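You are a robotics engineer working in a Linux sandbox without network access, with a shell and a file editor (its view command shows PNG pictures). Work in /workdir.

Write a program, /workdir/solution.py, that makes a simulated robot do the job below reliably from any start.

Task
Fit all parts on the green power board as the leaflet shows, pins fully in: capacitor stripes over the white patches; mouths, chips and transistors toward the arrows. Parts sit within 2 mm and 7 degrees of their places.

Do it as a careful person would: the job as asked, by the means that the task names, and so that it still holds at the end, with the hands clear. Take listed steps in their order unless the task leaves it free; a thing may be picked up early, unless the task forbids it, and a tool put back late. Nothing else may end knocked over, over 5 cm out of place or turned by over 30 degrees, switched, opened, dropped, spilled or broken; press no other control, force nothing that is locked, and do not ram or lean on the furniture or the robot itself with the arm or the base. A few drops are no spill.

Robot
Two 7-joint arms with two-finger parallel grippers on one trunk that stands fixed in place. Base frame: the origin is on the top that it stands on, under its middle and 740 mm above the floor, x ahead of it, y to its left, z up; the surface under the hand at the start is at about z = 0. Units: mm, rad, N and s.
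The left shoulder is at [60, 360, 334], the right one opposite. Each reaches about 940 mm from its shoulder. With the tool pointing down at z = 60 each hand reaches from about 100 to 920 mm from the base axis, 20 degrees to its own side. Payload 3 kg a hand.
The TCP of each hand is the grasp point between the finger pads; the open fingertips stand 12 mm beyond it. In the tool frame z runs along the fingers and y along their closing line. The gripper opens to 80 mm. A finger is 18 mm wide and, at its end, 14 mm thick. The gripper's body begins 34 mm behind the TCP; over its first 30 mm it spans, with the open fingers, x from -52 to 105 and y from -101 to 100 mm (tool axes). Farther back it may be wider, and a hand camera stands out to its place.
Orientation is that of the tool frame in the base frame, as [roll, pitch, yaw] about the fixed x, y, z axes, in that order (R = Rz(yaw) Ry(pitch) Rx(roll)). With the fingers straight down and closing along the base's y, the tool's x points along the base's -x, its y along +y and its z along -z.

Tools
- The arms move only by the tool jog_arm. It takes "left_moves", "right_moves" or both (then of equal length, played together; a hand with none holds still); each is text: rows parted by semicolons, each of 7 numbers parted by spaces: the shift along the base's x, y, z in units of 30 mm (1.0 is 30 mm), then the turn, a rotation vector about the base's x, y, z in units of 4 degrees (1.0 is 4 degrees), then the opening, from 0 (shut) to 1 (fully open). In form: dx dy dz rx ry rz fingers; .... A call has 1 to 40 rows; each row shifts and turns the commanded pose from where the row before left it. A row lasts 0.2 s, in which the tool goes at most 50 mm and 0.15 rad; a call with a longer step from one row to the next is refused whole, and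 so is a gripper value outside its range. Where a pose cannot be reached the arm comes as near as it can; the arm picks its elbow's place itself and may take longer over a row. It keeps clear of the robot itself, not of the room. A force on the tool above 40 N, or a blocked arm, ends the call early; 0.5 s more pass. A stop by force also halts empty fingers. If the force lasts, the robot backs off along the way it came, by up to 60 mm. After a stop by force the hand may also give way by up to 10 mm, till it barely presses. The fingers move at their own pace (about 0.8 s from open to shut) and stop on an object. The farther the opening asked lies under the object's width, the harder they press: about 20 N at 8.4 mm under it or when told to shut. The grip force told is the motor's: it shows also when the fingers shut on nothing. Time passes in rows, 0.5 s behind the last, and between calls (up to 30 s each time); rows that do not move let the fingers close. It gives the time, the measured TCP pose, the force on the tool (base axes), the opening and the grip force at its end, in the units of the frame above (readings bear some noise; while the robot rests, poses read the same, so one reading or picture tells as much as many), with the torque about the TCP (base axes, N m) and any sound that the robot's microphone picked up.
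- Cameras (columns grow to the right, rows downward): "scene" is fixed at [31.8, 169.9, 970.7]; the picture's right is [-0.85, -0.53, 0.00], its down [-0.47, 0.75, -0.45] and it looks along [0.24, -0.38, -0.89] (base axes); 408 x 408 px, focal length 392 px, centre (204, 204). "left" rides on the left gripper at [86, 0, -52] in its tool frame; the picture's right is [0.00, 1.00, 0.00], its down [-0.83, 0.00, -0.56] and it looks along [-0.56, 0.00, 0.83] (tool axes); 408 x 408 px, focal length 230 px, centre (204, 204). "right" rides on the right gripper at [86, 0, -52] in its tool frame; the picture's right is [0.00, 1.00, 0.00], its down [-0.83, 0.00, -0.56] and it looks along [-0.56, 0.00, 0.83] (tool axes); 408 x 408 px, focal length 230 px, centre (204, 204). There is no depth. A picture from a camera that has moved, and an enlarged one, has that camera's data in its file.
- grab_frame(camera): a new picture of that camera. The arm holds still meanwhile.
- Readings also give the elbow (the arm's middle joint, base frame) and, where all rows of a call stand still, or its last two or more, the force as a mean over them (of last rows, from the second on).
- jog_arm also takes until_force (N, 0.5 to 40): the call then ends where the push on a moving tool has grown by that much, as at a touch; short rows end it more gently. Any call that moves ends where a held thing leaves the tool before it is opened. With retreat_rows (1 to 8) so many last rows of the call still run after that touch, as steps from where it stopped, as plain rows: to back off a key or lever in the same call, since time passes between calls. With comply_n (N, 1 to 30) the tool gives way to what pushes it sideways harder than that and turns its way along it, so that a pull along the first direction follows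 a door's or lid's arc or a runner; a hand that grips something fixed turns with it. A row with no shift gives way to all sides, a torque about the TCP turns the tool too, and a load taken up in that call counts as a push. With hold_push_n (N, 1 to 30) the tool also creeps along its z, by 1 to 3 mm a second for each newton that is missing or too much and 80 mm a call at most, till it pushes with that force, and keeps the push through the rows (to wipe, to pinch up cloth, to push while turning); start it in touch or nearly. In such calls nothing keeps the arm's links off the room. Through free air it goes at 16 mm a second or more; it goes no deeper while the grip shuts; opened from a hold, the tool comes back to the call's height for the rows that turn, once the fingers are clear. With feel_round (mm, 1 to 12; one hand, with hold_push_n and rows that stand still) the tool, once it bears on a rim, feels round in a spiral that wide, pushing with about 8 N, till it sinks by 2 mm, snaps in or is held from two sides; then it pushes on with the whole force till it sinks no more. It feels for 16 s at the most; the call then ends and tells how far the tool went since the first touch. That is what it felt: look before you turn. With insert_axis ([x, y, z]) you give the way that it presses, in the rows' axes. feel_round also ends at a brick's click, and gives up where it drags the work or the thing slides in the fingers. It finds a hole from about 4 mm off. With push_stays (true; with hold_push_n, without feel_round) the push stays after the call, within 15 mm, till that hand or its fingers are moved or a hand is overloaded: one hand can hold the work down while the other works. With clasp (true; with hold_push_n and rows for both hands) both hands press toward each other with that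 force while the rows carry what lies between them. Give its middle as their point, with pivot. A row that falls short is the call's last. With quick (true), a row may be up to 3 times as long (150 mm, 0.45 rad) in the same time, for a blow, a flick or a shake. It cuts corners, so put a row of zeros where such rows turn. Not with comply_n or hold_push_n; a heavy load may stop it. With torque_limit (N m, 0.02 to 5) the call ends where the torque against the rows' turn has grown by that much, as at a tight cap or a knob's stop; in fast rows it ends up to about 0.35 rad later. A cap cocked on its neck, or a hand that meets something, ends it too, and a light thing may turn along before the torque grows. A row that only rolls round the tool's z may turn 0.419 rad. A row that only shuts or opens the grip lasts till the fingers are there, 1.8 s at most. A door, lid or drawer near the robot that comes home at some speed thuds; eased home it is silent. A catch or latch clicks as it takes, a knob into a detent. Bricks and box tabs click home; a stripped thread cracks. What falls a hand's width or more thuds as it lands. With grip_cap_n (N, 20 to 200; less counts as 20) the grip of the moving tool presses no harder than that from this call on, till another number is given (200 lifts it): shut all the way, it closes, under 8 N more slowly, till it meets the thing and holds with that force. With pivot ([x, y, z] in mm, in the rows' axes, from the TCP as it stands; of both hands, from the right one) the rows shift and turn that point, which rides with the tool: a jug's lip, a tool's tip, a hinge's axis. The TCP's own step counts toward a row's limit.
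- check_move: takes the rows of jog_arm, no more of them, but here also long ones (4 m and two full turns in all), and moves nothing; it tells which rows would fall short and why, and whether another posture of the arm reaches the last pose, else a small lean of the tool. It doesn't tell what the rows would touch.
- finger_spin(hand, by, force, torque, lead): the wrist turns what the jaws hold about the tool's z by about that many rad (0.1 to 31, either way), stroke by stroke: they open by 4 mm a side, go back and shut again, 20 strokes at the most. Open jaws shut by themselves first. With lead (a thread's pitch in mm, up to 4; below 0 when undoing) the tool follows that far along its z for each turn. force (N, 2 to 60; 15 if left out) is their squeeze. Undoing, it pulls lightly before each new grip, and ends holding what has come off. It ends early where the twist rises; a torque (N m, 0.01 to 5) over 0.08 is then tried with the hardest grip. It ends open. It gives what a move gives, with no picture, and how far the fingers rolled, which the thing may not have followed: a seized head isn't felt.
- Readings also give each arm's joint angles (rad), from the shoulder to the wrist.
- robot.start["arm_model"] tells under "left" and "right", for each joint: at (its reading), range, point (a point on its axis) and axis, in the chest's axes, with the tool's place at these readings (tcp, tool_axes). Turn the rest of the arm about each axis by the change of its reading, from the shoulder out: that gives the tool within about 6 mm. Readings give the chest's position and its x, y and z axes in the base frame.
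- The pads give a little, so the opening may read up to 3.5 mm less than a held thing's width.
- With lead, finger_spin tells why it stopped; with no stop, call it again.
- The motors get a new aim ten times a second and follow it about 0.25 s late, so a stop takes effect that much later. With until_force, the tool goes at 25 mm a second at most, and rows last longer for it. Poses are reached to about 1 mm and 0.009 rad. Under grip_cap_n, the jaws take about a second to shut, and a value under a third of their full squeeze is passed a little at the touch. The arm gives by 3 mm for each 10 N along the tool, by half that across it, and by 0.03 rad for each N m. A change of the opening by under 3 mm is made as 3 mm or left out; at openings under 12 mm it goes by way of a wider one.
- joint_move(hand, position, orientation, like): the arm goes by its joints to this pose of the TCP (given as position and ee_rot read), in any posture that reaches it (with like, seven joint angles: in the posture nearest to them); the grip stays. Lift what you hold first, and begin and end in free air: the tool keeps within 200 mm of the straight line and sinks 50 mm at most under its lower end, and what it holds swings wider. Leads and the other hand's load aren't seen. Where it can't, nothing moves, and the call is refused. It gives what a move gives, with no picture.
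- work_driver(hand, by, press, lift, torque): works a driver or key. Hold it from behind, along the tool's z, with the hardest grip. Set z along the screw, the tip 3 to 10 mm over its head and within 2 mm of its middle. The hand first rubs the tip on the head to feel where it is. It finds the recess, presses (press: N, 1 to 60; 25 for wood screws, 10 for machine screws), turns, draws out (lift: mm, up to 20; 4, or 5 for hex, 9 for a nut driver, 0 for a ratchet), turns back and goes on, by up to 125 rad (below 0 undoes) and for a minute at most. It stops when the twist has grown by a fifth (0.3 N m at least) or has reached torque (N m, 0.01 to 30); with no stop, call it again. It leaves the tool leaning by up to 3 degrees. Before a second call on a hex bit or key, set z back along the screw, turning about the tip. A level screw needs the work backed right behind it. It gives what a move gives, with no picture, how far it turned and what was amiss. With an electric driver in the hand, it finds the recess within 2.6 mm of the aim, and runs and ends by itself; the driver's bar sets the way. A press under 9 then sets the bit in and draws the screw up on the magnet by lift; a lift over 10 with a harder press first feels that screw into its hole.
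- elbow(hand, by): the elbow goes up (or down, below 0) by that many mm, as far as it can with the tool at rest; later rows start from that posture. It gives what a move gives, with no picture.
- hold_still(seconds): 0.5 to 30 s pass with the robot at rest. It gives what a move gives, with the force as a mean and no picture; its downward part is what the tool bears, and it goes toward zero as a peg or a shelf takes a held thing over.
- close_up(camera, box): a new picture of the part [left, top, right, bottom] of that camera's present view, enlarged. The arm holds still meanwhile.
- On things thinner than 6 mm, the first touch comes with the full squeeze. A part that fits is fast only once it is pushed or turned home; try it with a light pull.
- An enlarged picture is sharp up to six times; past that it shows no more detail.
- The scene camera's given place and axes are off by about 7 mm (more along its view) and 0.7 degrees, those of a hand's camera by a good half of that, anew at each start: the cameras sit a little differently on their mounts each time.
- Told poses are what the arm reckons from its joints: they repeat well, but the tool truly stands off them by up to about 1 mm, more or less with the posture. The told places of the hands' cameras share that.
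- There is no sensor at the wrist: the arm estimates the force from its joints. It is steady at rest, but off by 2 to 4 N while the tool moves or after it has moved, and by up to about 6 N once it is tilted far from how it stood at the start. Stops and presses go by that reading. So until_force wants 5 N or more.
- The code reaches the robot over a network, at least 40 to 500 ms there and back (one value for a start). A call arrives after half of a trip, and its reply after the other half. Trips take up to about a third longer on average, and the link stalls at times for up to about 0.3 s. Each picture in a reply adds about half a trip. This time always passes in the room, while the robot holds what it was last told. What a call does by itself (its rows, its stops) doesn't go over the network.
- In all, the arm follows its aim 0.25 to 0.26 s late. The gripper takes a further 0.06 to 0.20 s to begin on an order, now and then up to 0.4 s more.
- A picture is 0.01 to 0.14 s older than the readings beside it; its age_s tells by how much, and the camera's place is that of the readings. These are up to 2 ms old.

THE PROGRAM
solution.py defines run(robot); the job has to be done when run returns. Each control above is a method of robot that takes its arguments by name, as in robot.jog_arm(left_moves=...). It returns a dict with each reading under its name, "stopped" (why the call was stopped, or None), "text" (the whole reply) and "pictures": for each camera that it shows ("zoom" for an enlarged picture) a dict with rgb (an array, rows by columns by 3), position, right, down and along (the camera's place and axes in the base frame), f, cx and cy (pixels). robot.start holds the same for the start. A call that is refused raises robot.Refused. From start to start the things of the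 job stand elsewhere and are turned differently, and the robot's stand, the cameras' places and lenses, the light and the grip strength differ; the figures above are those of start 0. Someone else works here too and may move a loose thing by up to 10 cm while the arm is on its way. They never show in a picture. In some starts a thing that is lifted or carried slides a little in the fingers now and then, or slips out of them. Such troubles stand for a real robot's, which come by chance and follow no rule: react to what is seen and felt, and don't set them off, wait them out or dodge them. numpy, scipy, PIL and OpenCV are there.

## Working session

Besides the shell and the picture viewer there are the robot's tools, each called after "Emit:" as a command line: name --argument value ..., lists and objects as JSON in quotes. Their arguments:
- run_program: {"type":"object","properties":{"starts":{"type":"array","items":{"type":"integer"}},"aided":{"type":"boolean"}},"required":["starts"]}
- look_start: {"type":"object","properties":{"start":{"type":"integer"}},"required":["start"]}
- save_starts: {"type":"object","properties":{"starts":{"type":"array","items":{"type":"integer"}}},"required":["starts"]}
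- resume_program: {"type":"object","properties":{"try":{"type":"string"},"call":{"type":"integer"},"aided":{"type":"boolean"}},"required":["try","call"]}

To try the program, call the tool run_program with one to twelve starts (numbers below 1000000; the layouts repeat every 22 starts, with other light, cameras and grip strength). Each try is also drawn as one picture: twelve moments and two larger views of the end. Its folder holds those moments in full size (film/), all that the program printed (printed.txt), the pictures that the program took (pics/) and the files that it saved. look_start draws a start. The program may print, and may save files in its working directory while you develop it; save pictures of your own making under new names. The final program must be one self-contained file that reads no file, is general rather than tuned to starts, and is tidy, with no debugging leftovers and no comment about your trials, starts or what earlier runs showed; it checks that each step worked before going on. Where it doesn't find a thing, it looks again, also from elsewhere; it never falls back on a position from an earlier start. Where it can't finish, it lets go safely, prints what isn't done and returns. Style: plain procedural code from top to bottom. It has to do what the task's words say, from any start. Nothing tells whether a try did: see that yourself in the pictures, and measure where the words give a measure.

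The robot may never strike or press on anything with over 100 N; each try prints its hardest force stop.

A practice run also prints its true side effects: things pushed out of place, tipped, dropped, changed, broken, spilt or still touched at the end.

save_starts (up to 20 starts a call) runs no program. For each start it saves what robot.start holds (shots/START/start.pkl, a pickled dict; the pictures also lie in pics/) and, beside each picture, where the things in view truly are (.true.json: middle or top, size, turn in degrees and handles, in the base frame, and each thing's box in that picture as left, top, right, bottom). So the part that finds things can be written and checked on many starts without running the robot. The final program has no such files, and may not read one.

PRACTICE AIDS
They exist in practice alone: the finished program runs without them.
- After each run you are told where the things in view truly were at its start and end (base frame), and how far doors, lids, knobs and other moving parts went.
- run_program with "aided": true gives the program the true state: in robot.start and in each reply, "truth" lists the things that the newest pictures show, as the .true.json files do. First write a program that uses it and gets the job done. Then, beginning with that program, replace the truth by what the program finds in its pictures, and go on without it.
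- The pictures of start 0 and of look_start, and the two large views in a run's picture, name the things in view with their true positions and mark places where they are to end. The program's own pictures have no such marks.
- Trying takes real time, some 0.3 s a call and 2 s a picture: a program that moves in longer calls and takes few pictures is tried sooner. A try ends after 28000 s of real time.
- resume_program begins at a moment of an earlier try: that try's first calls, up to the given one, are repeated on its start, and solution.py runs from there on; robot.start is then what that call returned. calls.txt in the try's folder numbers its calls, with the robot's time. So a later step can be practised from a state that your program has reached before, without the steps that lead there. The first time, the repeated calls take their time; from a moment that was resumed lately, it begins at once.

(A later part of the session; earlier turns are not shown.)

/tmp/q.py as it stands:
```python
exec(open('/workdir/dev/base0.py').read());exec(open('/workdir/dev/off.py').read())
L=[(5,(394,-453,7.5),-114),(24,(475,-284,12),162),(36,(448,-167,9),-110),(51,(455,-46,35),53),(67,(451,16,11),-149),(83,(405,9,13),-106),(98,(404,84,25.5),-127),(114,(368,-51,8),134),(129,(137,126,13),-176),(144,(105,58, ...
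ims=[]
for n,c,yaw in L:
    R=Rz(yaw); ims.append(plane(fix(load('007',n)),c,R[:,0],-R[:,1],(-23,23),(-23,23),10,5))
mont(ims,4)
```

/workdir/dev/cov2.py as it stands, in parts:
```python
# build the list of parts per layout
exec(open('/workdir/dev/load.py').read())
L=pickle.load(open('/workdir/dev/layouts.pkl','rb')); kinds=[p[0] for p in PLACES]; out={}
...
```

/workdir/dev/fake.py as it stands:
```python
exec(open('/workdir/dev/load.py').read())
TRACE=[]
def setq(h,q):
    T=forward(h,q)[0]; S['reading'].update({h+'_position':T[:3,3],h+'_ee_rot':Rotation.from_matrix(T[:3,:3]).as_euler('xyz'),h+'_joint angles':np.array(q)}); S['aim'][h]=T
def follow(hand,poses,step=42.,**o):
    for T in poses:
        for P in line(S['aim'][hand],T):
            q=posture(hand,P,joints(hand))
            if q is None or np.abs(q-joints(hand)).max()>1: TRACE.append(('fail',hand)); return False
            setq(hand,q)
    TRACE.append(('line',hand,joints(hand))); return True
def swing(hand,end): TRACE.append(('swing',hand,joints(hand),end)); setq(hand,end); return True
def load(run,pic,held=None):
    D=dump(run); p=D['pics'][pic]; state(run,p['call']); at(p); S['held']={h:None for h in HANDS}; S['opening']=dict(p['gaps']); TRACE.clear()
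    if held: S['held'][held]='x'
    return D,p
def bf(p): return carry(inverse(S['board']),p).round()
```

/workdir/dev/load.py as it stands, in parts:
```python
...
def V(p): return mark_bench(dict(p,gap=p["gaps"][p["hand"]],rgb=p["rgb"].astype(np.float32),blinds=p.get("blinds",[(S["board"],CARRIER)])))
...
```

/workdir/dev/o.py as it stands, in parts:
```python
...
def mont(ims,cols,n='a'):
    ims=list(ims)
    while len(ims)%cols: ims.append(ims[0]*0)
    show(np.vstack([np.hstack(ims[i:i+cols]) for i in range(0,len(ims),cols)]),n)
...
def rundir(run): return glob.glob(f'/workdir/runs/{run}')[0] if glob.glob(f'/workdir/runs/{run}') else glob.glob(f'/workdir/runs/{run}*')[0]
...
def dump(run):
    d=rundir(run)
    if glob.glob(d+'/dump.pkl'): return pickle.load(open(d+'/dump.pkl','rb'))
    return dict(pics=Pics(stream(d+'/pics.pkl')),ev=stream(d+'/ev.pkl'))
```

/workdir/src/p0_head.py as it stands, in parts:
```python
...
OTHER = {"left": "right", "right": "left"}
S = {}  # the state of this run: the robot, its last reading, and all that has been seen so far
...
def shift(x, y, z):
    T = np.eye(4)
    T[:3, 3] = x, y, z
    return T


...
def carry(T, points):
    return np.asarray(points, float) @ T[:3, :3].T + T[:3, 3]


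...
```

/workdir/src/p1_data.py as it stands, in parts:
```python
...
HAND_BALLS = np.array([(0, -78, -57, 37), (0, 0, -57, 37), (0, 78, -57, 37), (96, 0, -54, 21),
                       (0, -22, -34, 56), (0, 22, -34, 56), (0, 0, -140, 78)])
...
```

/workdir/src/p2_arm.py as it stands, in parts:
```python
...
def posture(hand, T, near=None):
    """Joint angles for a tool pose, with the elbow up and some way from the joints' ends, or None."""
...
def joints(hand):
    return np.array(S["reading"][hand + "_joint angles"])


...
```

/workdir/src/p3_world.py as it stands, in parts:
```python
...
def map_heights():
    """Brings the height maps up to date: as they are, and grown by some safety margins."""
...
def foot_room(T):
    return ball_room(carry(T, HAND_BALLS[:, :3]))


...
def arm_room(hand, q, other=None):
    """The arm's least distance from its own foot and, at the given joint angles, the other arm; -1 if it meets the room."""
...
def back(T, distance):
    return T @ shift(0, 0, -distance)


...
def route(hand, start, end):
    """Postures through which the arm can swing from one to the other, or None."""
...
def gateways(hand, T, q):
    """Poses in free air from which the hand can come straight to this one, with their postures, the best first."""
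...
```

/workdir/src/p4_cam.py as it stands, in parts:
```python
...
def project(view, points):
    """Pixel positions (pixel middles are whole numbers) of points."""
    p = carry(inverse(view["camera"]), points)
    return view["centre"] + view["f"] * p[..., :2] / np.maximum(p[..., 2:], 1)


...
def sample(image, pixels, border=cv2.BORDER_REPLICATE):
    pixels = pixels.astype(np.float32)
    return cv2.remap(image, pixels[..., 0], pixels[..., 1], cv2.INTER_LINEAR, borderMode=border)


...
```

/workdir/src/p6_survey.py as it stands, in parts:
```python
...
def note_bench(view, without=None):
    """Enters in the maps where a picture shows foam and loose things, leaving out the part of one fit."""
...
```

```bash
cd /workdir; cat dev/q.py; python3 dev/q.py 5 030_start1:21,22,25,30,31,32,33 ; python3 dev/l.py 19:4:0:40 0:12:0:30 14:12:0:60
```

```text
exec(open('/workdir/dev/o.py').read())
# q.py COLS run:n run:n ... ; run:tag picks all pics with that tag
ims=[]; cols=int(sys.argv[1]); sz=min(408,1224//cols); Ds={}
for a in sys.argv[2:]:
    run,ns=a.split(':'); D=Ds.setdefault(run,None) or dump(run); Ds[run]=D
    for n in ns.split(','):
        idx=[int(n)] if n.isdigit() else list(range(int(n.split('-')[0]),int(n.split('-')[1])+1)) if n[0].isdigit() else [i for i,p in enumerate(list.__iter__(D['pics'])) if p['tag']==n]
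        for i in idx:
            p=D['pics'][i]; im=cv2.resize((255*(p['rgb']/255.)**.75).astype(np.uint8),(sz,sz),interpolation=cv2.INTER_AREA)
            cv2.putText(im,'%s:%d %s %s'%(run.split('start')[-1],i,p['hand'][0],p['tag']),(2,14),0,.5,(255,255,0)); ims.append(im)
mont(ims[:30],cols)
## 19:4:0:40 60
49 ===== 4 orange terminal | 52 EX <80 -460 7 t90 s208 c0.84 e0.65 p0.93> T:d2 dz-0 t90 p18 cpu11 | 52 G {r push w0+80 c4.0 z-17 sl129 cl-90} cpu10 | 53 travel right (97 -519 51) F | 53 G {r push w0+80 c4.0 z-43 sl117 cl-100} cpu9 | 57 push (87 -468 7) (8 -515 7) | 59 EX <55 -464 7 t90 s204 c0.81 e0.64 p0.93> T:d2 dz-0 t90 p19 cpu8 | 59 G {r push w0+80 c3.2 z-17 sl135 cl-103} | 64 push (53 -474 7) (131 -521 7) | 67 EX <133 -511 7 t90 s500 c1.00 e1.00 p00> None T:d79 dz-0 t90 p20 cpu12 | 69 EX <155 -574 10 t175 s36 c0.72 e0.23 p03> None p21 | 71 EX <464 -250 10 t177 s41 c0.71 e0.21 p01> None p22 cpu11 | 75 EX <66 -465 7 t89 s191 c0.87 e0.67 p0.93> T:d3 dz-0 t90 p24 | 75 G {r push w0+80 c4.0 z-14 sl132 cl-83} | 79 push (66 -475 7) (-13 -521 7) | 81 EX <-12 -511 7 t89 s500 c1.00 e1.00 p00> None T:d80 dz-0 t90 p25 | 84 EX <154 -572 10 t174 s29 c0.63 e0.15 p0.12> None p26 | 89 EX <57 -466 7 t90 s184 c0.85 e0.61 p0.97> T:d3 dz-0 t90 p28 | 89 G {r push w0+80 c2.9 z-21 sl85 cl-13} | 94 push (53 -475 6) (17 -497 6) | 97 EX <45 -468 7 t87 s175 c0.88 e0.67 p0.95> T:d2 dz-1 t90 p29 | 97 G {r push w0+80 c2.6 z-23 sl122 cl-92} | 99 follow r F M0.30 off [-4.6 -2.5 5.8] F [-5.4, -0.8, 2.7] right hand out of reach, approached as far as the arm can: r | 99 travel right (14 -520 51) F | 99 G {r push w0+80 c3.3 z-19 sl95 cl-73} | 105 push (39 -476 6) (-2 -501 6) | 107 EX <29 -475 7 t90 s77 c0.45 e0.45 p01> T:d4 dz-0 t90 p30 | 107 G {r push w0+80 c2.2 z43 sl54 cl90} | 109 follow r F M0.45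 off [-18.6 -5.1 23.2] F [-7.8, 1.4, 4.6] right hand out of reach, approached as far as the arm can: | 109 travel right (-14 -517 51) F | 109 G {r push w0+80 c2.2 z14 sl44 cl97} | 113 push (37 -469 7) (82 -547 7) | 115 EX <35 -473 8 t92 s78 c0.64 e0.65 p01> T:d2 dz1 t90 p31 | 115 G {r push w0+80 c2.1 z30 sl85 cl-26} | 120 push (43 -467 8) (-35 -513 8) | 122 EX <28 -475 7 t90 s79 c0.43 e0.41 p01> T:d4 dz-0 t90 p32 | 122 G {r push w0+80 c3.0 z-1 sl45 cl106} | 126 push (36 -469 6) (68 -525 6) | 128 EX <35 -473 7 t90 s193 c0.87 e0.62 p0.96> T:d3 dz-0 t90 p33 | 128 G {r push w0+80 c2.5 z-33 sl123 cl-82}
## 0:12:0:30 51
47 ===== 12 control card | 49 EX <121 -458 4 t96 s441 c0.96 e0.61 p0.96> T:d2 dz0 t97 p18 cpu11 | 49 G {r push w0+80 c7.2 z100 sl115 cl39} cpu9 | 55 push (107 -466 6) (42 -530 6) | 58 EX <76 -494 4 t99 s407 c0.90 e0.51 p0.93> T:d3 dz0 t97 p19 | 58 G {r push w0+80 c7.4 z15 sl138 cl84} cpu10 | 60 follow r F M0.27 9 off [-3.7 -3.6 5.6] F [0.6, -0.7, 2.0] right hand out of reach, approached as far as the arm can:  | 61 push (61 -499 7) (61 -499 7) | 63 EX <76 -494 4 t91 s349 c0.77 e0.51 p0.82> T:d2 dz0 t97 p20 | 63 G {r moveR w39+10 c11.0 z14 sl93 cl-99} | 64 travel right (79 -516 59) F | 64 G {r push w0+80 c7.4 z30 sl125 cl79} cpu12 | 69 push (60 -499 4) (84 -539 4) | 71 EX <103 -500 4 t99 s417 c0.92 e0.53 p0.95> T:d3 dz0 t97 p21 | 71 G {r moveR w42+10 c10.2 z11 sl112 cl69} | 74 LA <102 -499 3 t98 s815 c0.90 e0.54 p0.94> T:d3 dz-1 t97 p22 | 74 G {r push w0+80 c7.2 z28 sl144 cl89} cpu10 | 81 push (93 -513 5) (108 -538 5) | 83 EX <109 -516 4 t92 s323 c0.70 e0.46 p0.89> T:d2 dz0 t97 p23 | 83 G {r moveR w38+10 c7.9 z14 sl89 cl-65} | 86 LA <108 -515 3 t97 s726 c0.79 e0.53 p0.93> T:d2 dz-1 t97 p24 | 86 G {r push w0+80 c6.9 z53 sl133 cl86} cpu10 | 92 push (95 -525 5) (95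 -555 5) | 94 EX <102 -530 4 t94 s322 c0.70 e0.46 p0.90> T:d2 dz0 t97 p25 | 94 G {r moveR w38+10 c7.4 z13 sl90 cl-48} | 97 LA <102 -530 3 t97 s705 c0.77 e0.52 p0.92> T:d2 dz-1 t97 p26 | 97 G {r moveR w41+10 c9.1 z17 sl57 cl-88} | 102 LA <102 -530 3 t96 s780 c0.85 e0.57 p0.92> T:d2 dz-1 t97 p27 | 102 G {r moveR w44+10 c8.5 z17 sl59 cl-88} | 108 TH F g79.9/54.1
## 14:12:0:60 105
46 ===== 12 control card | 48 EX <120 -458 4 t99 s389 c0.86 e0.51 p0.96> T:d2 dz0 t97 p18 | 48 G {r push w0+80 c7.5 z-10 sl106 cl56} cpu9 | 52 push (124 -474 6) (91 -530 6) | 55 EX <94 -483 4 t99 s416 c0.90 e0.56 p0.94> T:d1 dz0 t97 p19 | 55 G {r push w0+80 c5.1 z-0 sl115 cl71} cpu10 | 59 push (93 -499 7) (60 -555 7) | 62 EX <68 -530 4 t97 s310 c0.66 e0.45 p0.95> T:d2 dz0 t97 p20 | 62 G {r moveR w40+10 c9.7 z25 sl112 cl-92} | 63 travel right (69 -532 59) F | 63 G {r moveR w40+10 c10.8 z25 sl112 cl90} | 64 travel right (67 -530 59) F | 64 G {r push w0+0 c6.6 z43 sl97 cl-81} cpu20 | 65 travel right (122 -529 60) F | 65 G {r push w0+0 c6.6 z48 sl111 cl-93} cpu20 | 65 travel right (107 -527 59) F | 65 G {r push w0+0 c6.6 z50 sl100 cl-116} cpu19 | 65 travel right (121 -523 59) F | 65 G {r push w0+0 c6.6 z51 sl107 cl-98} cpu20 | 65 travel right (111 -522 59) F | 65 G {r push w0+0 c8.1 z-7 sl100 cl-116} cpu21 | 65 travel right (36 -540 59) F | 65 G {r push w0+0 c8.1 z-2 sl96 cl-71} cpu20 | 65 travel right (40 -534 60) F | 65 G {r push w0+0 c8.1 z0 sl86 cl-71} cpu20 | 65 travel right (45 -524 60) F | 67 EX <68 -530 4 t92 s247 c0.63 e0.43 p0.97> T:d1 dz-0 t97 p21 | 67 G {r moveR w42+10 c10.1 z14 sl97 cl-95} | 67 travel right (71 -538 59) F | 67 G {r moveR w44+10 c10.4 z26 sl105 cl-90} | 67 travel right (70 -531 59) F | 67 G {r moveR w42+10 c10.5 z14 sl97 cl85} | 67 travel right (71 -538 59) F | 67 G {r moveR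 w38+10 c10.8 z14 sl92 cl156} | 67 travel right (86 -543 59) F | 67 G {r push w0+80 c10.4 z1 sl70 cl-86} cpu15 | 73 push (60 -544 4) (31 -544 4) | 76 EX <55 -532 4 t95 s284 c0.59 e0.45 p0.94> T:d1 dz0 t97 p22 | 76 G {r push w0+0 c4.4 z52 sl87 cl-71} cpu12 | 77 travel right (114 -510 60) F | 77 G {r push w0+80 c4.4 z72 sl107 cl-95} cpu12 | 77 travel right (136 -514 59) F | 77 G {r push w0+0 c5.3 z47 sl105 cl-83} cpu23 | 77 travel right (65 -509 60) F | 77 G {r push w0+80 c5.3 z29 sl132 cl91} cpu24 | 83 push (48 -547 6) (49 -577 6) | 86 EX <51 -546 4 t97 s426 c0.92 e0.58 p0.93> T:d2 dz0 t97 p23 | 86 G {r HO w32+10 c2.8 z-2 sl90 cl-90} | 90 LA <51 -545 3 t99 s754 c0.86 e0.59 p0.91> T:d2 dz-1 t97 p24 | 90 G {r HO w32+10 c4.4 z-2 sl90 cl-90} | 90 REFUSED joint_move right [ 121. -681. 109.] it found no way there; nothing moved | 92 REFUSED joint_move right [ -87. -611. 96.] it found no way there; nothing moved | 94 follow r F M04 off [-0.8 -1.8 -6.8] F [0.8, 0.7, -0.6] right hand out of reach, approached as far as the arm can: row | 94 travel right (48 -555 59) F | 94 G None | 96 EX <52 -545 4 t98 s404 c0.88 e0.57 p0.96> T:d2 dz0 t97 p25 | 96 G {r moveR w42+10 c8.2 z11 sl110 cl70} | 99 LA <51 -545 3 t98 s807 c0.87 e0.61 p0.95> T:d2 dz-1 t97 p26 | 99 G None | 102 EX <-1 -486 12 t93 s84 c0.72 e0.20 p00> None T:d382 dz-1 t90 p27 cpu10
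```

View /workdir/v/a.png

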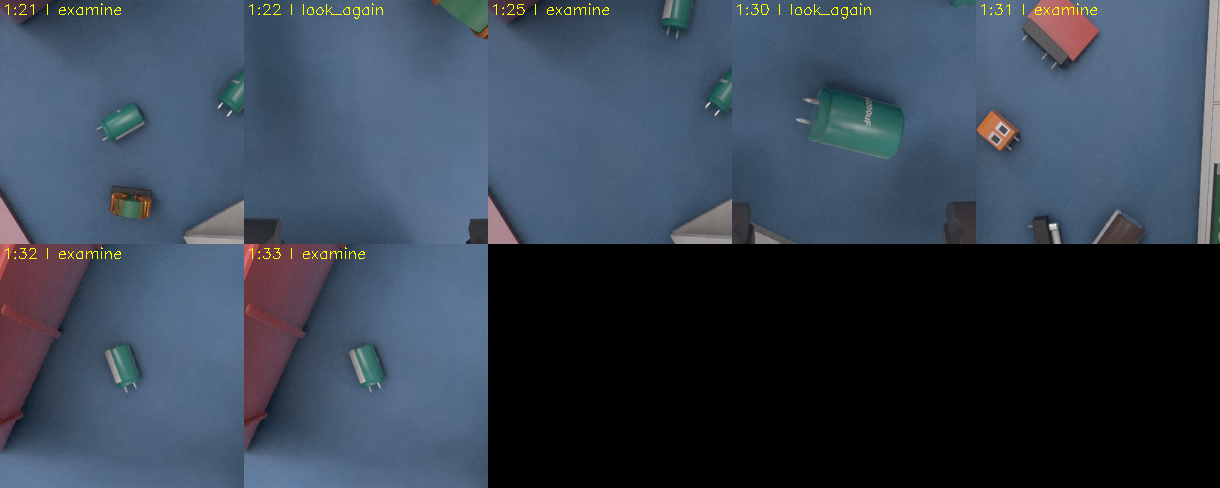

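```bash
cd /workdir; cat > dev/t8.py <<'EOF'
exec(open('/workdir/dev/load.py').read())
ims=[]
for run,ns,cx,cy in (('030_start19',(18,19,24,30,33),60,-360),('030_start0',(18,),60,-360),('030_start12',(22,23),60,-360)):
    D=dump(run)
    for n in ns:
        p=D['pics'][n]; ys,xs=np.meshgrid(cy+160-np.arange(0,320,.8),cx+160-np.arange(0,320,.8)); P=np.stack([xs,ys,0*xs+10],-1)
        im=np.ascontiguousarray(sample(p['rgb'],project(p,P),cv2.BORDER_CONSTANT)); im=(255*(im/255)**.7).astype(np.uint8)
        for r in (75,100): cv2.circle(im,(200,200),int(r/.8),(255,0,255),1)
        cv2.putText(im,'%s %d'%(run,n),(2,14),0,.5,(255,255,0)); ims.append(im)
mont(ims[:6],3)
EOF
OMP_NUM_THREADS=1 python3 dev/t8.py; python3 dev/l.py 19:4:40:20 | cut -c1-900
```

```text
## 19:4:40:20 60
132 push (28 -480 7) (93 -545 7) | 134 EX <100 -538 7 t90 s500 c1.00 e1.00 p00> None T:d78 dz-0 t90 p34 cpu11 | 136 EX <164 -575 10 t177 s41 c0.84 e0.18 p00> None p35 | 140 EX <51 -475 7 t87 s192 c0.91 e0.72 p0.96> T:d3 dz-0 t90 p37 | 140 G {r push w0+80 c2.1 z33 sl134 cl-97} | 145 push (46 -485 6) (-31 -530 6) | 148 EX <35 -473 6 t90 s185 c0.85 e0.65 p0.92> T:d2 dz-1 t90 p38 | 148 G {r push w0+80 c2.4 z23 sl135 cl-97} | 153 push (30 -482 6) (-58 -505 6) | 155 EX <12 -464 7 t90 s192 c0.84 e0.66 p0.94> T:d2 dz-0 t90 p39 | 155 G {r push w0+80 c2.9 z26 sl130 cl-90} | 157 follow r F M0.46 9 off [-3.8 -4.4 7.5] F [-4.7, 1.2, 2.6] right hand out of reach, approached as far as the arm can: | 158 push (5 -471 7) (5 -471 7) | 161 EX <12 -464 7 t90 s194 c0.88 e0.68 p0.95> T:d2 dz-0 t90 p40 | 161 G {r push w0+80 c2.9 z52 sl133 cl-98} | 165 push (5 -471 7) (-85 -471 7) | 167 EX <-12 -454 6 t89 s185 
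```

View /workdir/v/a.png

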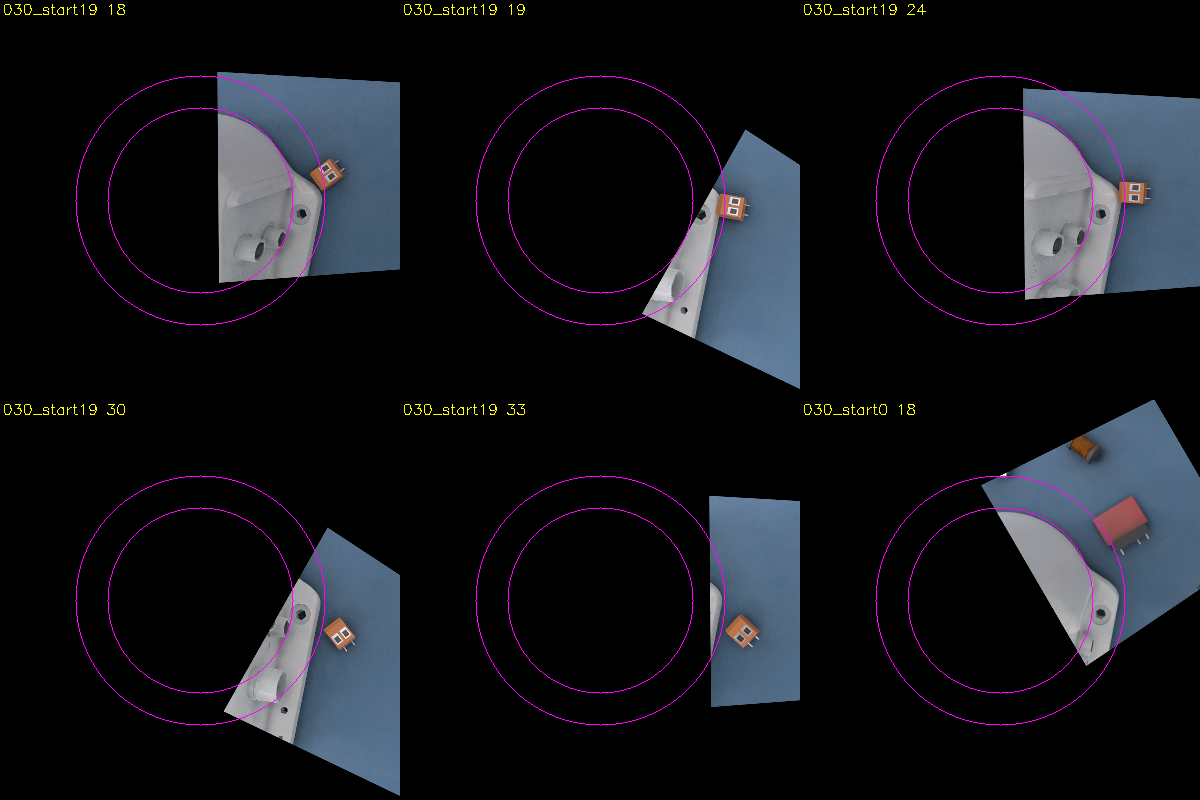

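```bash
cd /workdir; grep -h "out of reach\|would meet\|short" runs/030_start*/log.txt | cut -c1-260 | head -20; cat > dev/t9.py <<'EOF'
exec(open('/workdir/dev/fake.py').read())
D=dump('030_start14'); ev=[]
f=open(rundir('030_start14')+'/ev.pkl','rb')
while 1:
    try: ev.append(pickle.load(f))
    except EOFError: break
for e in [e for e in ev if e[0]=='travel'][:14:2]:
    hand,T=e[1][:2]; pic=max(0,e[6]-1); load('030_start14',pic); note_bench(V(D['pics'][pic])); map_heights(); S['opening'][hand]=50
    g=posture(hand,T); en=gateways(hand,T,g); ex=gateways(hand,S['aim'][hand],joints(hand))
    print(e[3],T[:3,3].round(),'q',g.round(2),'room',round(arm_room(hand,g,joints('left'))),'entries',[((G[:3,3]-T[:3,3]).round().tolist()) for G,_ in en],len(ex),[bool(route(hand,ex[0][1],q)) for _,q in en[:3]],joints(hand).round(1))
EOF
OMP_NUM_THREADS=1 python3 dev/t9.py
```

```text
  60  168   follow r False M0.27 9 off [-3.7 -3.6  5.6] F [0.6, -0.7, 2.0] right hand out of reach, approached as far as the arm can: row 10 (row 10: the arm would meet the robot's body; short by 4
 155  355   follow l False M0.14  off [0.3 0.4 0.1] F [1.0, 0.3, 2.3] left hand out of reach, approached as far as the arm can: row 16 (row 16: joint 7 at its end (1 is at the shoulder); short by 0
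 164  339   follow l False M0.42  off [ 0.1  0.1 -0.3] F [-0.1, -1.0, -1.7] left hand out of reach, approached as far as the arm can: row 15 (row 15: joint 7 at its end (1 is at the shoulder); short by 0
 107  239   follow l False M0.11  off [1.3 0.2 0.2] F [-0.3, 2.1, -1.0] left hand out of reach, approached as far as the arm can: row 16 (row 16: joint 7 at its end (1 is at the shoulder); short by 1
 180  374   follow l False M0.24  off [ 0.5  0.3 -0.2] F [-0.8, 1.0, -0.8] left hand out of reach, approached as far as the arm can: row 16 (row 16: joint 7 at its end (1 is at the shoulder); short by 0
  94  343   follow r False M0.04  off [-0.8 -1.8 -6.8] F [0.8, 0.7, -0.6] right hand out of reach, approached as far as the arm can: row 2 (row 2: joint 4 at its end (1 is at the shoulder); short by 6
 126  416     follow r False M0.12  off [  0.1   0.4 -90.4] F [-0.3, 1.8, -0.3] right hand out of reach, approached as far as the arm can: row 1 (row 1: joint 4 at its end (1 is at the shoulder); short by 15
 127  417     follow r False M0.11  off [ -4.8 -13.5 -97.2] F [0.2, 1.5, 0.1] right hand out of reach, approached as far as the arm can: row 1 (row 1: joint 4 at its end (1 is at the shoulder); short by 23
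 128  419     follow r False M0.13  off [ -4.3 -13.2 -95.9] F [-0.6, 1.4, -0.2] right hand out of reach, approached as far as the arm can: row 1 (row 1: the arm would meet the robot's body; short by 22
 130  422    follow r False M0.29  off [ -0.4  -0.4 -58.2] F [-0.5, 1.4, 0.3] right hand out of reach, approached as far as the arm can: row 1 (row 1: the arm would meet the robot's body; short by 29
 131  423    follow r False M0.28  off [ -1.   -8.6 -59.5] F [-0.3, 1.3, 0.4] right hand out of reach, approached as far as the arm can: row 1 (row 1: the arm would meet the robot's body; short by 30
 133  426    follow r False M0.21  off [ -0.7  -0.7 -59.5] F [0.1, -0.4, 0.3] right hand out of reach, approached as far as the arm can: row 1 (row 1: joint 4 at its end (1 is at the shoulder); short by 20
 134  427    follow r False M0.22  off [ -2.2  -9.8 -59.1] F [0.0, -0.5, 0.3] right hand out of reach, approached as far as the arm can: row 1 (row 1: joint 4 at its end (1 is at the shoulder); short by 20
 173  493   follow l False M0.30  off [ 0.4  0.6 -0.3] F [2.8, 1.0, -0.1] left hand out of reach, approached as far as the arm can: row 16 (row 16: joint 7 at its end (1 is at the shoulder); short by 0
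 293  752   follow l False M0.09  off [0.3 0.4 0.2] F [0.1, 0.6, -0.5] left hand out of reach, approached as far as the arm can: row 16 (row 16: joint 7 at its end (1 is at the shoulder); short by 0
  77  212   follow l False M0.47  off [ 0.5 -0.1  0.6] F [-2.0, -0.9, 0.2] left hand out of reach, approached as far as the arm can: row 7 (row 7: joint 7 at its end (1 is at the shoulder); short by 0
  79  213   follow r False M0.26  off [ 40.8  55.4 -85. ] F [0.7, 0.0, 1.1] right hand out of reach, approached as far as the arm can: row 1 (row 1: the arm would meet the other arm; short by 26
  99  300   follow r False M0.30  off [-4.6 -2.5  5.8] F [-5.4, -0.8, 2.7] right hand out of reach, approached as far as the arm can: row 1 (row 1: the arm would meet the robot's body; short by 7
 109  335   follow r False M0.45  off [-18.6  -5.1  23.2] F [-7.8, 1.4, 4.6] right hand out of reach, approached as far as the arm can: row 2 (row 2: the arm would meet the robot's body; short by 30
 157  527   follow r False M0.46 9 off [-3.8 -4.4  7.5] F [-4.7, 1.2, 2.6] right hand out of reach, approached as far as the arm can: row 9 (row 9: the arm would meet the robot's body; short by 5Traceback (most recent call last):
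  File "/workdir/dev/t9.py", line 9, in <module>
    g=posture(hand,T); en=gateways(hand,T,g); ex=gateways(hand,S['aim'][hand],joints(hand))
                          ~~~~~~~~^^^^^^^^^^
  File "/workdir/src/p3_world.py", line 255, in gateways
    room = -1 if angles is None or np.abs(angles - q).max() > 1 else arm_room(hand, angles, joints(OTHER[hand]))
                                          ~~~~~~~^~~
TypeError: unsupported operand type(s) for -: 'float' and 'NoneType'
```

```bash
cd /workdir; cat > dev/t9.py <<'EOF'
exec(open('/workdir/dev/fake.py').read())
for run in ('030_start14','030_start0','030_start19','030_start11','030_start9','030_start4','030_start17'):
  D=dump(run); ev=[]; f=open(rundir(run)+'/ev.pkl','rb')
  while 1:
    try: ev.append(pickle.load(f))
    except EOFError: break
  for e in [e for e in ev if e[0]=='travel'][::2]:
    hand,T=e[1][:2]; pic=max(0,e[6]-1); load(run,pic); S['opening'][hand]=50
    if D['pics'][pic]['tag']=='examine': note_bench(V(D['pics'][pic])); map_heights()
    g0=posture(hand,T); q=posture(hand,back(T,-45)); g=g0 if g0 is not None or q is None else posture(hand,T,q)
    if g is None: print(run,e[3],'no posture'); continue
    en=gateways(hand,T,g); ex=gateways(hand,S['aim'][hand],joints(hand))
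    print(run[4:],e[3],T[:3,3].round(),g0 is None,g.round(1),'room',round(arm_room(hand,g,joints(OTHER[hand]))),'entries',[((G[:3,3]-T[:3,3]).round().astype(int).tolist()) for G,_ in en][:2],len(ex),[bool(route(hand,ex[0][1],q)) for _,q in en[:3]] if ex else '')
EOF
OMP_NUM_THREADS=1 python3 dev/t9.py; sed -n '/ 92  /,/ 13[5-9]  /p' runs/030_start14/log.txt | grep -v "out of reach" | cut -c1-190 | head -40
```

```text
start14 63 [  69. -532.   59.] True [-2.6  0.6  1.2  2.8  2.2 -0.5  1.4] room 27 entries [[0, 0, 30], [-3, -7, 29]] 3 [True, True, True]
start14 65 [ 122. -529.   60.] True [ 0.   0.6 -1.4  2.9 -2.  -0.5 -0.4] room 16 entries [[5, -3, 30], [0, 0, 30]] 3 [True, True, True]
start14 65 [ 121. -523.   59.] True [-0.1  0.6 -1.2  2.8 -2.2 -0.5 -1.4] room 26 entries [[0, 0, 30], [5, -5, 29]] 3 [True, True, True]
start14 65 [  36. -540.   59.] True [-0.4  0.7 -1.3  2.9 -2.1 -0.5 -1.9] room 17 entries [[5, -5, 29], [0, 0, 30]] 3 [True, True, True]
start14 65 [  45. -524.   60.] True [-0.   0.5 -1.4  3.  -2.2 -0.2 -0.8] room 12 entries [[-57, -57, 60], [48, 0, 36]] 3 [True, True, True]
start14 67 [  70. -531.   59.] True [-2.4  0.5  1.1  2.8  2.3 -0.5  1.1] room 34 entries [[0, 0, 30], [0, -8, 29]] 3 [True, True, True]
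start14 67 [  86. -543.   59.] True [-0.1  0.7 -1.3  2.8 -2.1 -0.5 -1.9] room 20 entries [[0, 0, 30], [7, -4, 29]] 3 [True, True, True]
start14 77 [ 136. -514.   59.] True [-2.1  0.5  1.1  2.8  2.3 -0.5  1.2] room 30 entries [[0, 0, 0], [0, 0, 30]] 3 [True, True, True]
start14 90 [  48. -555.   59.] False [ 0.7 -0.1 -2.7  3.  -2.5  0.  -0.7] room 22 entries [[-48, 0, 36], [-17, -17, 18]] 2 [True, True, True]
start14 125 [411. -16. 151.] False [ 0.5  0.2  0.1  2.5  1.9  0.9 -2.7] room 214 entries [[0, 0, 30], [0, -27, 13]] 3 [True, True, True]
start14 131 [ 447. -338.   59.] False [ 0.1  0.2 -0.   2.7  0.   0.2 -1.9] room 179 entries [[0, 0, 30], [0, 0, 30]] 3 [True, True, True]
start0 64 [  79. -516.   59.] True [-0.5  0.5 -1.1  2.9 -2.2 -0.5 -1.2] room 19 entries [[1, -8, 29], [0, 0, 30]] 3 [True, True, True]
start19 53 [  97. -519.   51.] True [-1.7  0.1  0.5  3.  -0.4  0.8  0. ] room 24 entries [[14, -14, 23], [27, -27, 46]] 3 [True, True, True]
start19 107 [ -14. -517.   51.] False [-1.7  0.1 -0.5  3.   0.6  0.8  0. ] room 29 entries [[-37, -10, 46], [0, -24, 18]] 3 [True, True, True]
start11 48 [ 219. -332.   59.] True [-1.   0.6  1.2  2.9  2.1 -0.5  1.5] room 12 entries [[8, -2, 29], [34, 34, 36]] 3 [True, True, True]
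start9 101 [437.  36.  67.] False [ 0.9  0.4 -0.1  2.4 -0.4  0.4  0.4] room 283 entries [[0, 0, 30], [-5, -5, 29]] 3 [True, True, True]
start4 101 [ 279. -290.  100.] False [ 1.2  0.7  0.   1.6  0.   0.8 -0.3] room -45 entries [[-124, 124, 132]] 3 [True]
start17 82 [321.  94. 104.] False [ 0.9  0.1 -0.   2.7 -0.3  0.6 -0.5] room -67 entries [] 3 []
  92  337   REFUSED joint_move right [ -87. -611.   96.] it found no way there; nothing moved
  94  343  travel right (48 -555 59) -> False   
  94  343  choose_grip -> None   
  94  343  --- locate control card
  96  348  examine <control 51 -545 3 t99 s500 c1.00 e1.00 p0.00> -> [[4 <control 52 -545 4 t98 s404 c0.88 e0.57 p0.96>] pic25] T:d2 dz0 t97 p25-25 
  96  348  choose_grip -> {r moveR w42+10 c8.2 -0.3 11.7 11.6 sl110 cl70}   
  99  354  look_again -> <control 51 -545 3 t98 s807 c0.87 e0.61 p0.95> T:d2 dz-1 t97 p26-26 
  99  354  choose_grip -> None   
 102  359   examine <large c -1 -486 12 t93 s84 c0.72 e0.20 p0.00> -> None T:d382 dz-1 t90 p27-27 cpu10
 104  372   examine <heat si 54 -449 17 t90 s23 c0.70 e0.25 p0.00> -> None  p28-28 cpu9
 104  372  make_room (51 -545 3) -> None  p27-28 cpu19
 104  372  --- locate control card
 106  381  examine <control 51 -545 3 t98 s500 c1.00 e1.00 p0.00> -> [[4 <control 51 -545 4 t98 s400 c0.87 e0.57 p0.96>] pic29] T:d2 dz0 t97 p29-29 
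 106  381  choose_grip -> {r moveR w42+10 c8.2 -0.2 11.7 11.6 sl110 cl69}   
 109  388  look_again -> <control 52 -545 3 t98 s818 c0.88 e0.62 p0.95> T:d2 dz-1 t97 p30-30 
 109  388  choose_grip -> {r hand over w32+10 c3.9 0.0 9.3 -2.5 sl90 cl-90}   
 110  389  travel right (48 -556 59) -> False   
 110  389  choose_grip -> None   
 110  389  make_room (52 -545 3) -> None   
 110  389  --- locate control card
 113  393  examine <control 52 -545 3 t98 s500 c1.00 e1.00 p0.00> -> [[4 <control 51 -546 4 t96 s404 c0.89 e0.57 p0.91>] pic31] T:d1 dz0 t97 p31-31 
 113  393  choose_grip -> {r moveR w37+10 c8.9 -1.4 12.0 13.1 sl95 cl8}   
 117  401  look_again -> <control 51 -545 3 t98 s868 c0.93 e0.67 p0.93> T:d2 dz-1 t97 p32-32 
 117  401  choose_grip -> {r hand over w32+10 c4.5 0.0 9.5 -2.5 sl90 cl-90}   
 121  408  look_again -> <control 52 -544 3 t98 s740 c0.85 e0.59 p0.89> T:d3 dz-1 t97 p33-33 
 121  408  choose_grip -> {r hand over w32+10 c5.0 0.0 8.8 -2.5 sl90 cl-90}   
 124  413  take_hold -> True g80.0/30.9  
 128  419    travel right (411 -16 151) -> False   
 128  419   meet right -> False   
 128  419  hand_over -> {r hand over w32+10 c5.0 0.0 8.8 -2.5 sl90 cl-90} g80.0/30.9  
 129  421    STOP joint_move put_down stopped (right hand): the arm was blocked (arm near the robot's body); the commanded pose is now the measured  [230. 360. 438.] [  81. -600.   78.]
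 131  423   travel right (503 -68 59) -> False   
 132  425    STOP joint_move put_down stopped (right hand): the arm was blocked (arm near the robot's body); the commanded pose is now the measured  [230. 360. 438.] [ 101. -616.   82.]
 134  427   travel right (447 -338 59) -> False   
 134  427    REFUSED joint_move right [ 414. -581.  107.] it found no way there; nothing moved
 142  445  put_down -> None   
 142  445  --- locate control card
 145  448  examine <control 520 -120 6 t90 s500 c1.00 e1.00 p0.00> -> [[4 <control 520 -120 4 t96 s456 c0.98 e0.68 p0.96>] pic34] T:d4 dz0 t97 p34-34 
 145  448  choose_grip -> {r hand over w32+10 c1.3 0.0 8.1 -3.9 sl100 cl-90}   
 149  454  look_again -> <control 522 -119 3 t98 s673 c0.80 e0.61 p0.91> T:d5 dz-1 t97 p35-35 
```

```bash
cd /workdir; cat > dev/t10.py <<'EOF'
exec(open('/workdir/dev/load.py').read())
import glob
for d in sorted(glob.glob('runs/0[23]*_start*')):
  try: f=open(d+'/ev.pkl','rb')
  except: continue
  ev=[]
  while 1:
    try: ev.append(pickle.load(f))
    except Exception: break
  for i,e in enumerate(ev):
    if e[0]=='take_hold' and e[2] and e[1][0].get('rough') and e[1][0].get('use')=='move':
        g=e[1][0]; nxt=[x for x in ev[i+1:i+14] if x[0] in('examine',)]
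        ok=nxt and nxt[0][2] is not None
        print(d[5:],e[3],e[1][1][:8],'ALONG' if abs(g['pose'][2,1])>.7 else '-','w%.0f'%g['width'],'found' if ok else 'MISSING',end=' | ')
EOF
OMP_NUM_THREADS=1 python3 dev/t10.py; grep -h -m3 "grip_force" runs/030_start1/calls.txt | head -3; head -c 600 runs/030_start1/calls.txt
```

```text
020_start5 247 fuse hol - w33 found | 020_start5 343 fuse hol - w33 found | 025_start22 118 relay - w36 found | 025_start22 188 film cap ALONG w20 found | 025_start22 309 fuse hol ALONG w19 found | 025_start22 473 orange t ALONG w27 found | 025_start22 664 drum ind ALONG w28 MISSING | 025_start22 2003 small ca - w23 found | 025_start22 2408 transfor ALONG w37 found | 025_start22 4820 heat sin ALONG w49 found | 025_start23 1379 orange t ALONG w27 found | 025_start23 1538 ring cho - w18 found | 025_start23 1648 drum ind ALONG w28 found | 025_start23 1724 drum ind ALONG w28 MISSING | 025_start23 2002 small ca ALONG w31 found | 025_start23 4334 control  - w41 found | 025_start23 5293 drum ind - w24 found | 025_start23 5369 drum ind - w26 found | 025_start23 5577 small ca - w20 found | 025_start24 93 film cap ALONG w21 found | 025_start24 355 fuse hol ALONG w18 found | 025_start24 682 green te ALONG w25 found | 025_start24 1161 drum ind ALONG w27 found | 025_start24 1399 small ca ALONG w31 found | 025_start24 1731 control  - w40 found | 025_start24 2120 large ca ALONG w41 MISSING | 025_start24 2538 heat sin ALONG w37 found | 025_start24 2684 heat sin ALONG w50 found | 025_start24 2825 heat sin - w42 found | 025_start24 2906 heat sin - w48 found | 025_start24 3500 heat sin ALONG w38 found | 025_start25 103 film cap - w34 found | 025_start25 334 orange t - w19 found | 025_start25 530 drum ind ALONG w27 found | 025_start25 832 control  - w39 found |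 025_start25 968 transfor - w37 found | 025_start25 2078 large ca ALONG w43 MISSING | 025_start28 296 relay - w34 found | 025_start28 347 film cap - w31 found | 025_start28 876 drum ind ALONG w27 found | 025_start28 1006 drum ind - w25 found | 025_start28 1177 small ca ALONG w31 found | 025_start28 1595 large ca ALONG w41 found | 025_start28 1862 heat sin ALONG w36 found | 025_start29 102 film cap - w30 found | 025_start29 132 film cap ALONG w21 found | 025_start29 320 fuse hol ALONG w19 found | 025_start29 802 green te ALONG w25 found | 025_start29 1847 small ca - w18 found | 025_start29 1958 small ca - w16 found | 025_start29 2029 small ca ALONG w31 found | 025_start29 2171 small ca - w21 found | 025_start29 2286 small ca ALONG w31 found | 025_start29 3258 heat sin ALONG w38 found | 025_start29 3318 heat sin ALONG w47 found | 025_start29 4084 drum ind - w18 found | 025_start30 194 film cap ALONG w21 found | 025_start30 848 drum ind ALONG w27 found | 025_start30 927 small ca - w16 found | 025_start30 1837 heat sin ALONG w36 found | 025_start30 1932 drum ind - w27 found | 025_start31 165 relay ALONG w29 found | 025_start31 276 film cap - w30 found | 025_start31 348 fuse hol - w33 found | 025_start31 429 control  - w43 found | 025_start31 1295 small ca - w23 found | 025_start31 2048 heat sin ALONG w37 found | 030_start0 116 control  - w38 found | 030_start1 116 small ca ALONG w32 MISSING | 030_start10 59 film cap ALONG w27 found | 030_start10 125 drum ind - w18 found | 030_start11 140 heat sin - w36 found | 030_start12 71 large ca - w30 found | 030_start12 139 drum ind ALONG w28 found | 030_start12 162 drum ind ALONG w27 found | 030_start14 254 large ca - w25 found | 030_start17 153 film cap - w30 found | 030_start17 279 small ca ALONG w31 found | 030_start18 70 film cap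 ALONG w28 found | 030_start19 183 fuse hol ALONG w25 found | 030_start4 55 drum ind - w18 found | 030_start8 145 small ca - w19 found | 030_start9 98 small ca ALONG w31 found | 1 3.0 s joint_move
2 5.9 s joint_move
3 8.5 s joint_move
4 8.7 s close_up
5 9.1 s close_up
6 13.0 s joint_move
7 13.3 s close_up
8 16.6 s joint_move
9 16.9 s close_up
10 21.3 s joint_move
11 21.5 s close_up
12 25.4 s joint_move
13 29.1 s joint_move
14 29.3 s close_up
15 32.5 s joint_move
16 35.2 s joint_move
17 39.6 s joint_move
18 39.9 s close_up
19 43.9 s joint_move
20 44.1 s close_up
21 47.8 s joint_move
22 51.3 s joint_move
23 51.5 s close_up
24 55.0 s joint_move
25 58.2 s joint_move
26 58.5 s close_up
27 61.7 s joint_move
28 61.9 s close_up
29 64.2 s joint_move
30 64.5 s close_up
31 67.7 
```

```bash
cd /workdir; grep -rho "grip_force[^,]\{0,14\}" runs/00*/printed.txt runs/0*/log.txt 2>/dev/null | sort | uniq -c | sort -rn | head; grep -rn "grip_cap" dev/*.py | head -5; for a in "025_start22 664" "025_start23 1724" "025_start24 2120" "025_start25 2078"; do set -- $a; awk -v c=$2 '$1>=c && $1<c+45' runs/$1/log.txt | grep -E "take_hold|examine|LOST|put_down" | cut -c1-150 | head -5; echo; done
```

```text
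      2 grip_force'
      1 grip_force: 0.1
      1 grip_force: 0.0
 666 1282  take_hold -> True g18.2/23.8  
 675 1300  put_down -> None   
 678 1302  examine <drum in 200 80 9 t90 s500 c1.00 e1.00 p0.00> -> None T:d65 dz-147 t90 p140-140 
 681 1310  examine <drum in 184 -428 9 t90 s500 c1.00 e1.00 p0.00> -> [[4 <drum in 183 -427 9 t90 s157 c0.85 e0.66 p0.94>] pic141] T:d1 dz-0 t90 p141-
 683 1318  examine <drum in 183 -427 9 t90 s500 c1.00 e1.00 p0.00> -> [[4 <drum in 183 -427 9 t90 s154 c0.86 e0.64 p0.91>] pic142] T:d2 dz-0 t90 p142-

1726 3008  take_hold -> True g22.8/27.0  
1735 3024  put_down -> None   
1737 3026  examine <drum in 440 60 9 t90 s500 c1.00 e1.00 p0.00> -> None T:d62 dz-151 t93 p352-352 
1739 3033  examine <drum in 37 -20 16 t3 s59 c0.64 e0.09 p0.00> -> None T:d84 dz-127 t95 p353-353 
1741 3037  examine <drum in 21 -37 16 t4 s57 c0.64 e0.09 p0.00> -> [[4 <drum in 62 -27 11 t2 s60 c0.68 e0.26 p0.00>] pic354] T:d46 dz-131 t95 p354-354

2122 3982  take_hold -> True g39.6/0.0  
2128 3993  put_down -> None   
2131 3996  examine <large c 440 0 13 t90 s500 c1.00 e1.00 p0.00> -> None T:d244 dz1 t90 p417-417 
2133 4002  examine <large c 300 308 13 t84 s93 c0.42 e0.33 p0.00> -> None T:d225 dz0 t90 p418-418 
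2135 4008  examine <large c 514 234 12 t94 s164 c0.58 e0.22 p0.40> -> [[4 <large c 514 233 12 t91 s180 c0.60 e0.28 p0.79>] pic419] T:d2 dz0 t90 p419-4

2080 3757  take_hold -> True g0.0/15.9  
2086 3769   STOP jog_arm put_down stopped in row 6 (right hand): the held thing left the tool; the commanded pose is now the measured one [230. 360. 4
2086 3769   LOST put_down {'left': None, 'right': 'large capacitor'} [ 444. -166.   24.]
2087 3770  put_down -> None   
2093 3785  examine <large c 303 -372 34 t90 s19 c0.61 e0.32 p0.00> -> None T:d189 dz-4 t0 p580-580 
```

```bash
cd /workdir; cat > dev/t11.py <<'EOF'
exec(open('/workdir/dev/fake.py').read())
def events(run):
  ev=[]; f=open(rundir(run)+'/ev.pkl','rb')
  while 1:
    try: ev.append(pickle.load(f))
    except EOFError: return ev
load('030_start19',20); bad=[]; good=[]
for run in ('030_start19','030_start0','030_start14'):
  for e in events(run):
    if e[0]=='travel' and run.endswith('19') and e[4] in(99,109): bad.append(shift(*{99:[-4.6,-2.5,5.8],109:[-18.6,-5.1,23.2]}[e[4]])@e[1][1])
    if e[0]=='push':
        g,pose=e[1]; T=pose@g['pose']
        if (run[-2:],e[4]) in (('19',158),('t0',61)): bad.append(shift(*{158:[-3.8,-4.4,7.5],61:[-3.7,-3.6,5.6]}[e[4]])@T)
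        else: good+=[shift(*g['stroke']*k)@T for k in (0,.25,.5,.75,1)]+[back(T,45)]
base=S['arms']['right']['point'][0]*[1,1,0]
for T in bad:
    q=posture('right',T); print(T[:3,3].round(),'foot',round(foot_room(T),1),q if q is None else (q.round(2),round(arm_room('right',q))))
res=[]
for x,z in itertools.product(range(-130,-10,10),range(20,121,10)):
    d=lambda T:(np.linalg.norm(carry(T,HAND_BALLS[:,:3])-base-[x,0,z],axis=1)-HAND_BALLS[:,3]).min()
    b=np.array([d(T) for T in bad]); g=min(map(d,good)); res.append((np.sort(b)[2]-g,x,z,b.round(),round(g)))
for r in sorted(res,key=lambda r:r[0])[:8]: print(r)
EOF
OMP_NUM_THREADS=1 python3 dev/t11.py
```

```text
[   9. -522.   57.] foot 29.3 None
[ -33. -522.   74.] foot 46.4 (array([-2.35, -0.01,  0.02,  2.96,  0.46,  0.86,  0.13]), 45)
[  78. -513.   24.] foot 10.6 (array([-1.18,  0.24, -0.45,  2.98,  0.86,  0.74, -0.16]), 10)
[  77. -510.   22.] foot 10.3 (array([-1.92,  0.27,  0.13,  2.95,  0.57,  0.72, -0.01]), 9)
(np.float64(16.860518467390335), -80, 70, array([87., 91., 88., 87.]), 71)
(np.float64(18.7369855267453), -90, 70, array([84., 86., 90., 89.]), 70)
(np.float64(18.92868590686483), -70, 70, array([91., 96., 87., 87.]), 72)
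(np.float64(20.528375272382533), -80, 60, array([90., 95., 88., 87.]), 69)
(np.float64(21.126605535632677), -90, 60, array([87., 90., 90., 88.]), 69)
(np.float64(21.15054857021198), -70, 80, array([89., 93., 88., 88.]), 68)
(np.float64(21.754097087226228), -60, 70, array([ 95., 102.,  87.,  87.]), 73)
(np.float64(21.768849886406514), -20, 80, array([110., 123.,  95.,  96.]), 88)
```

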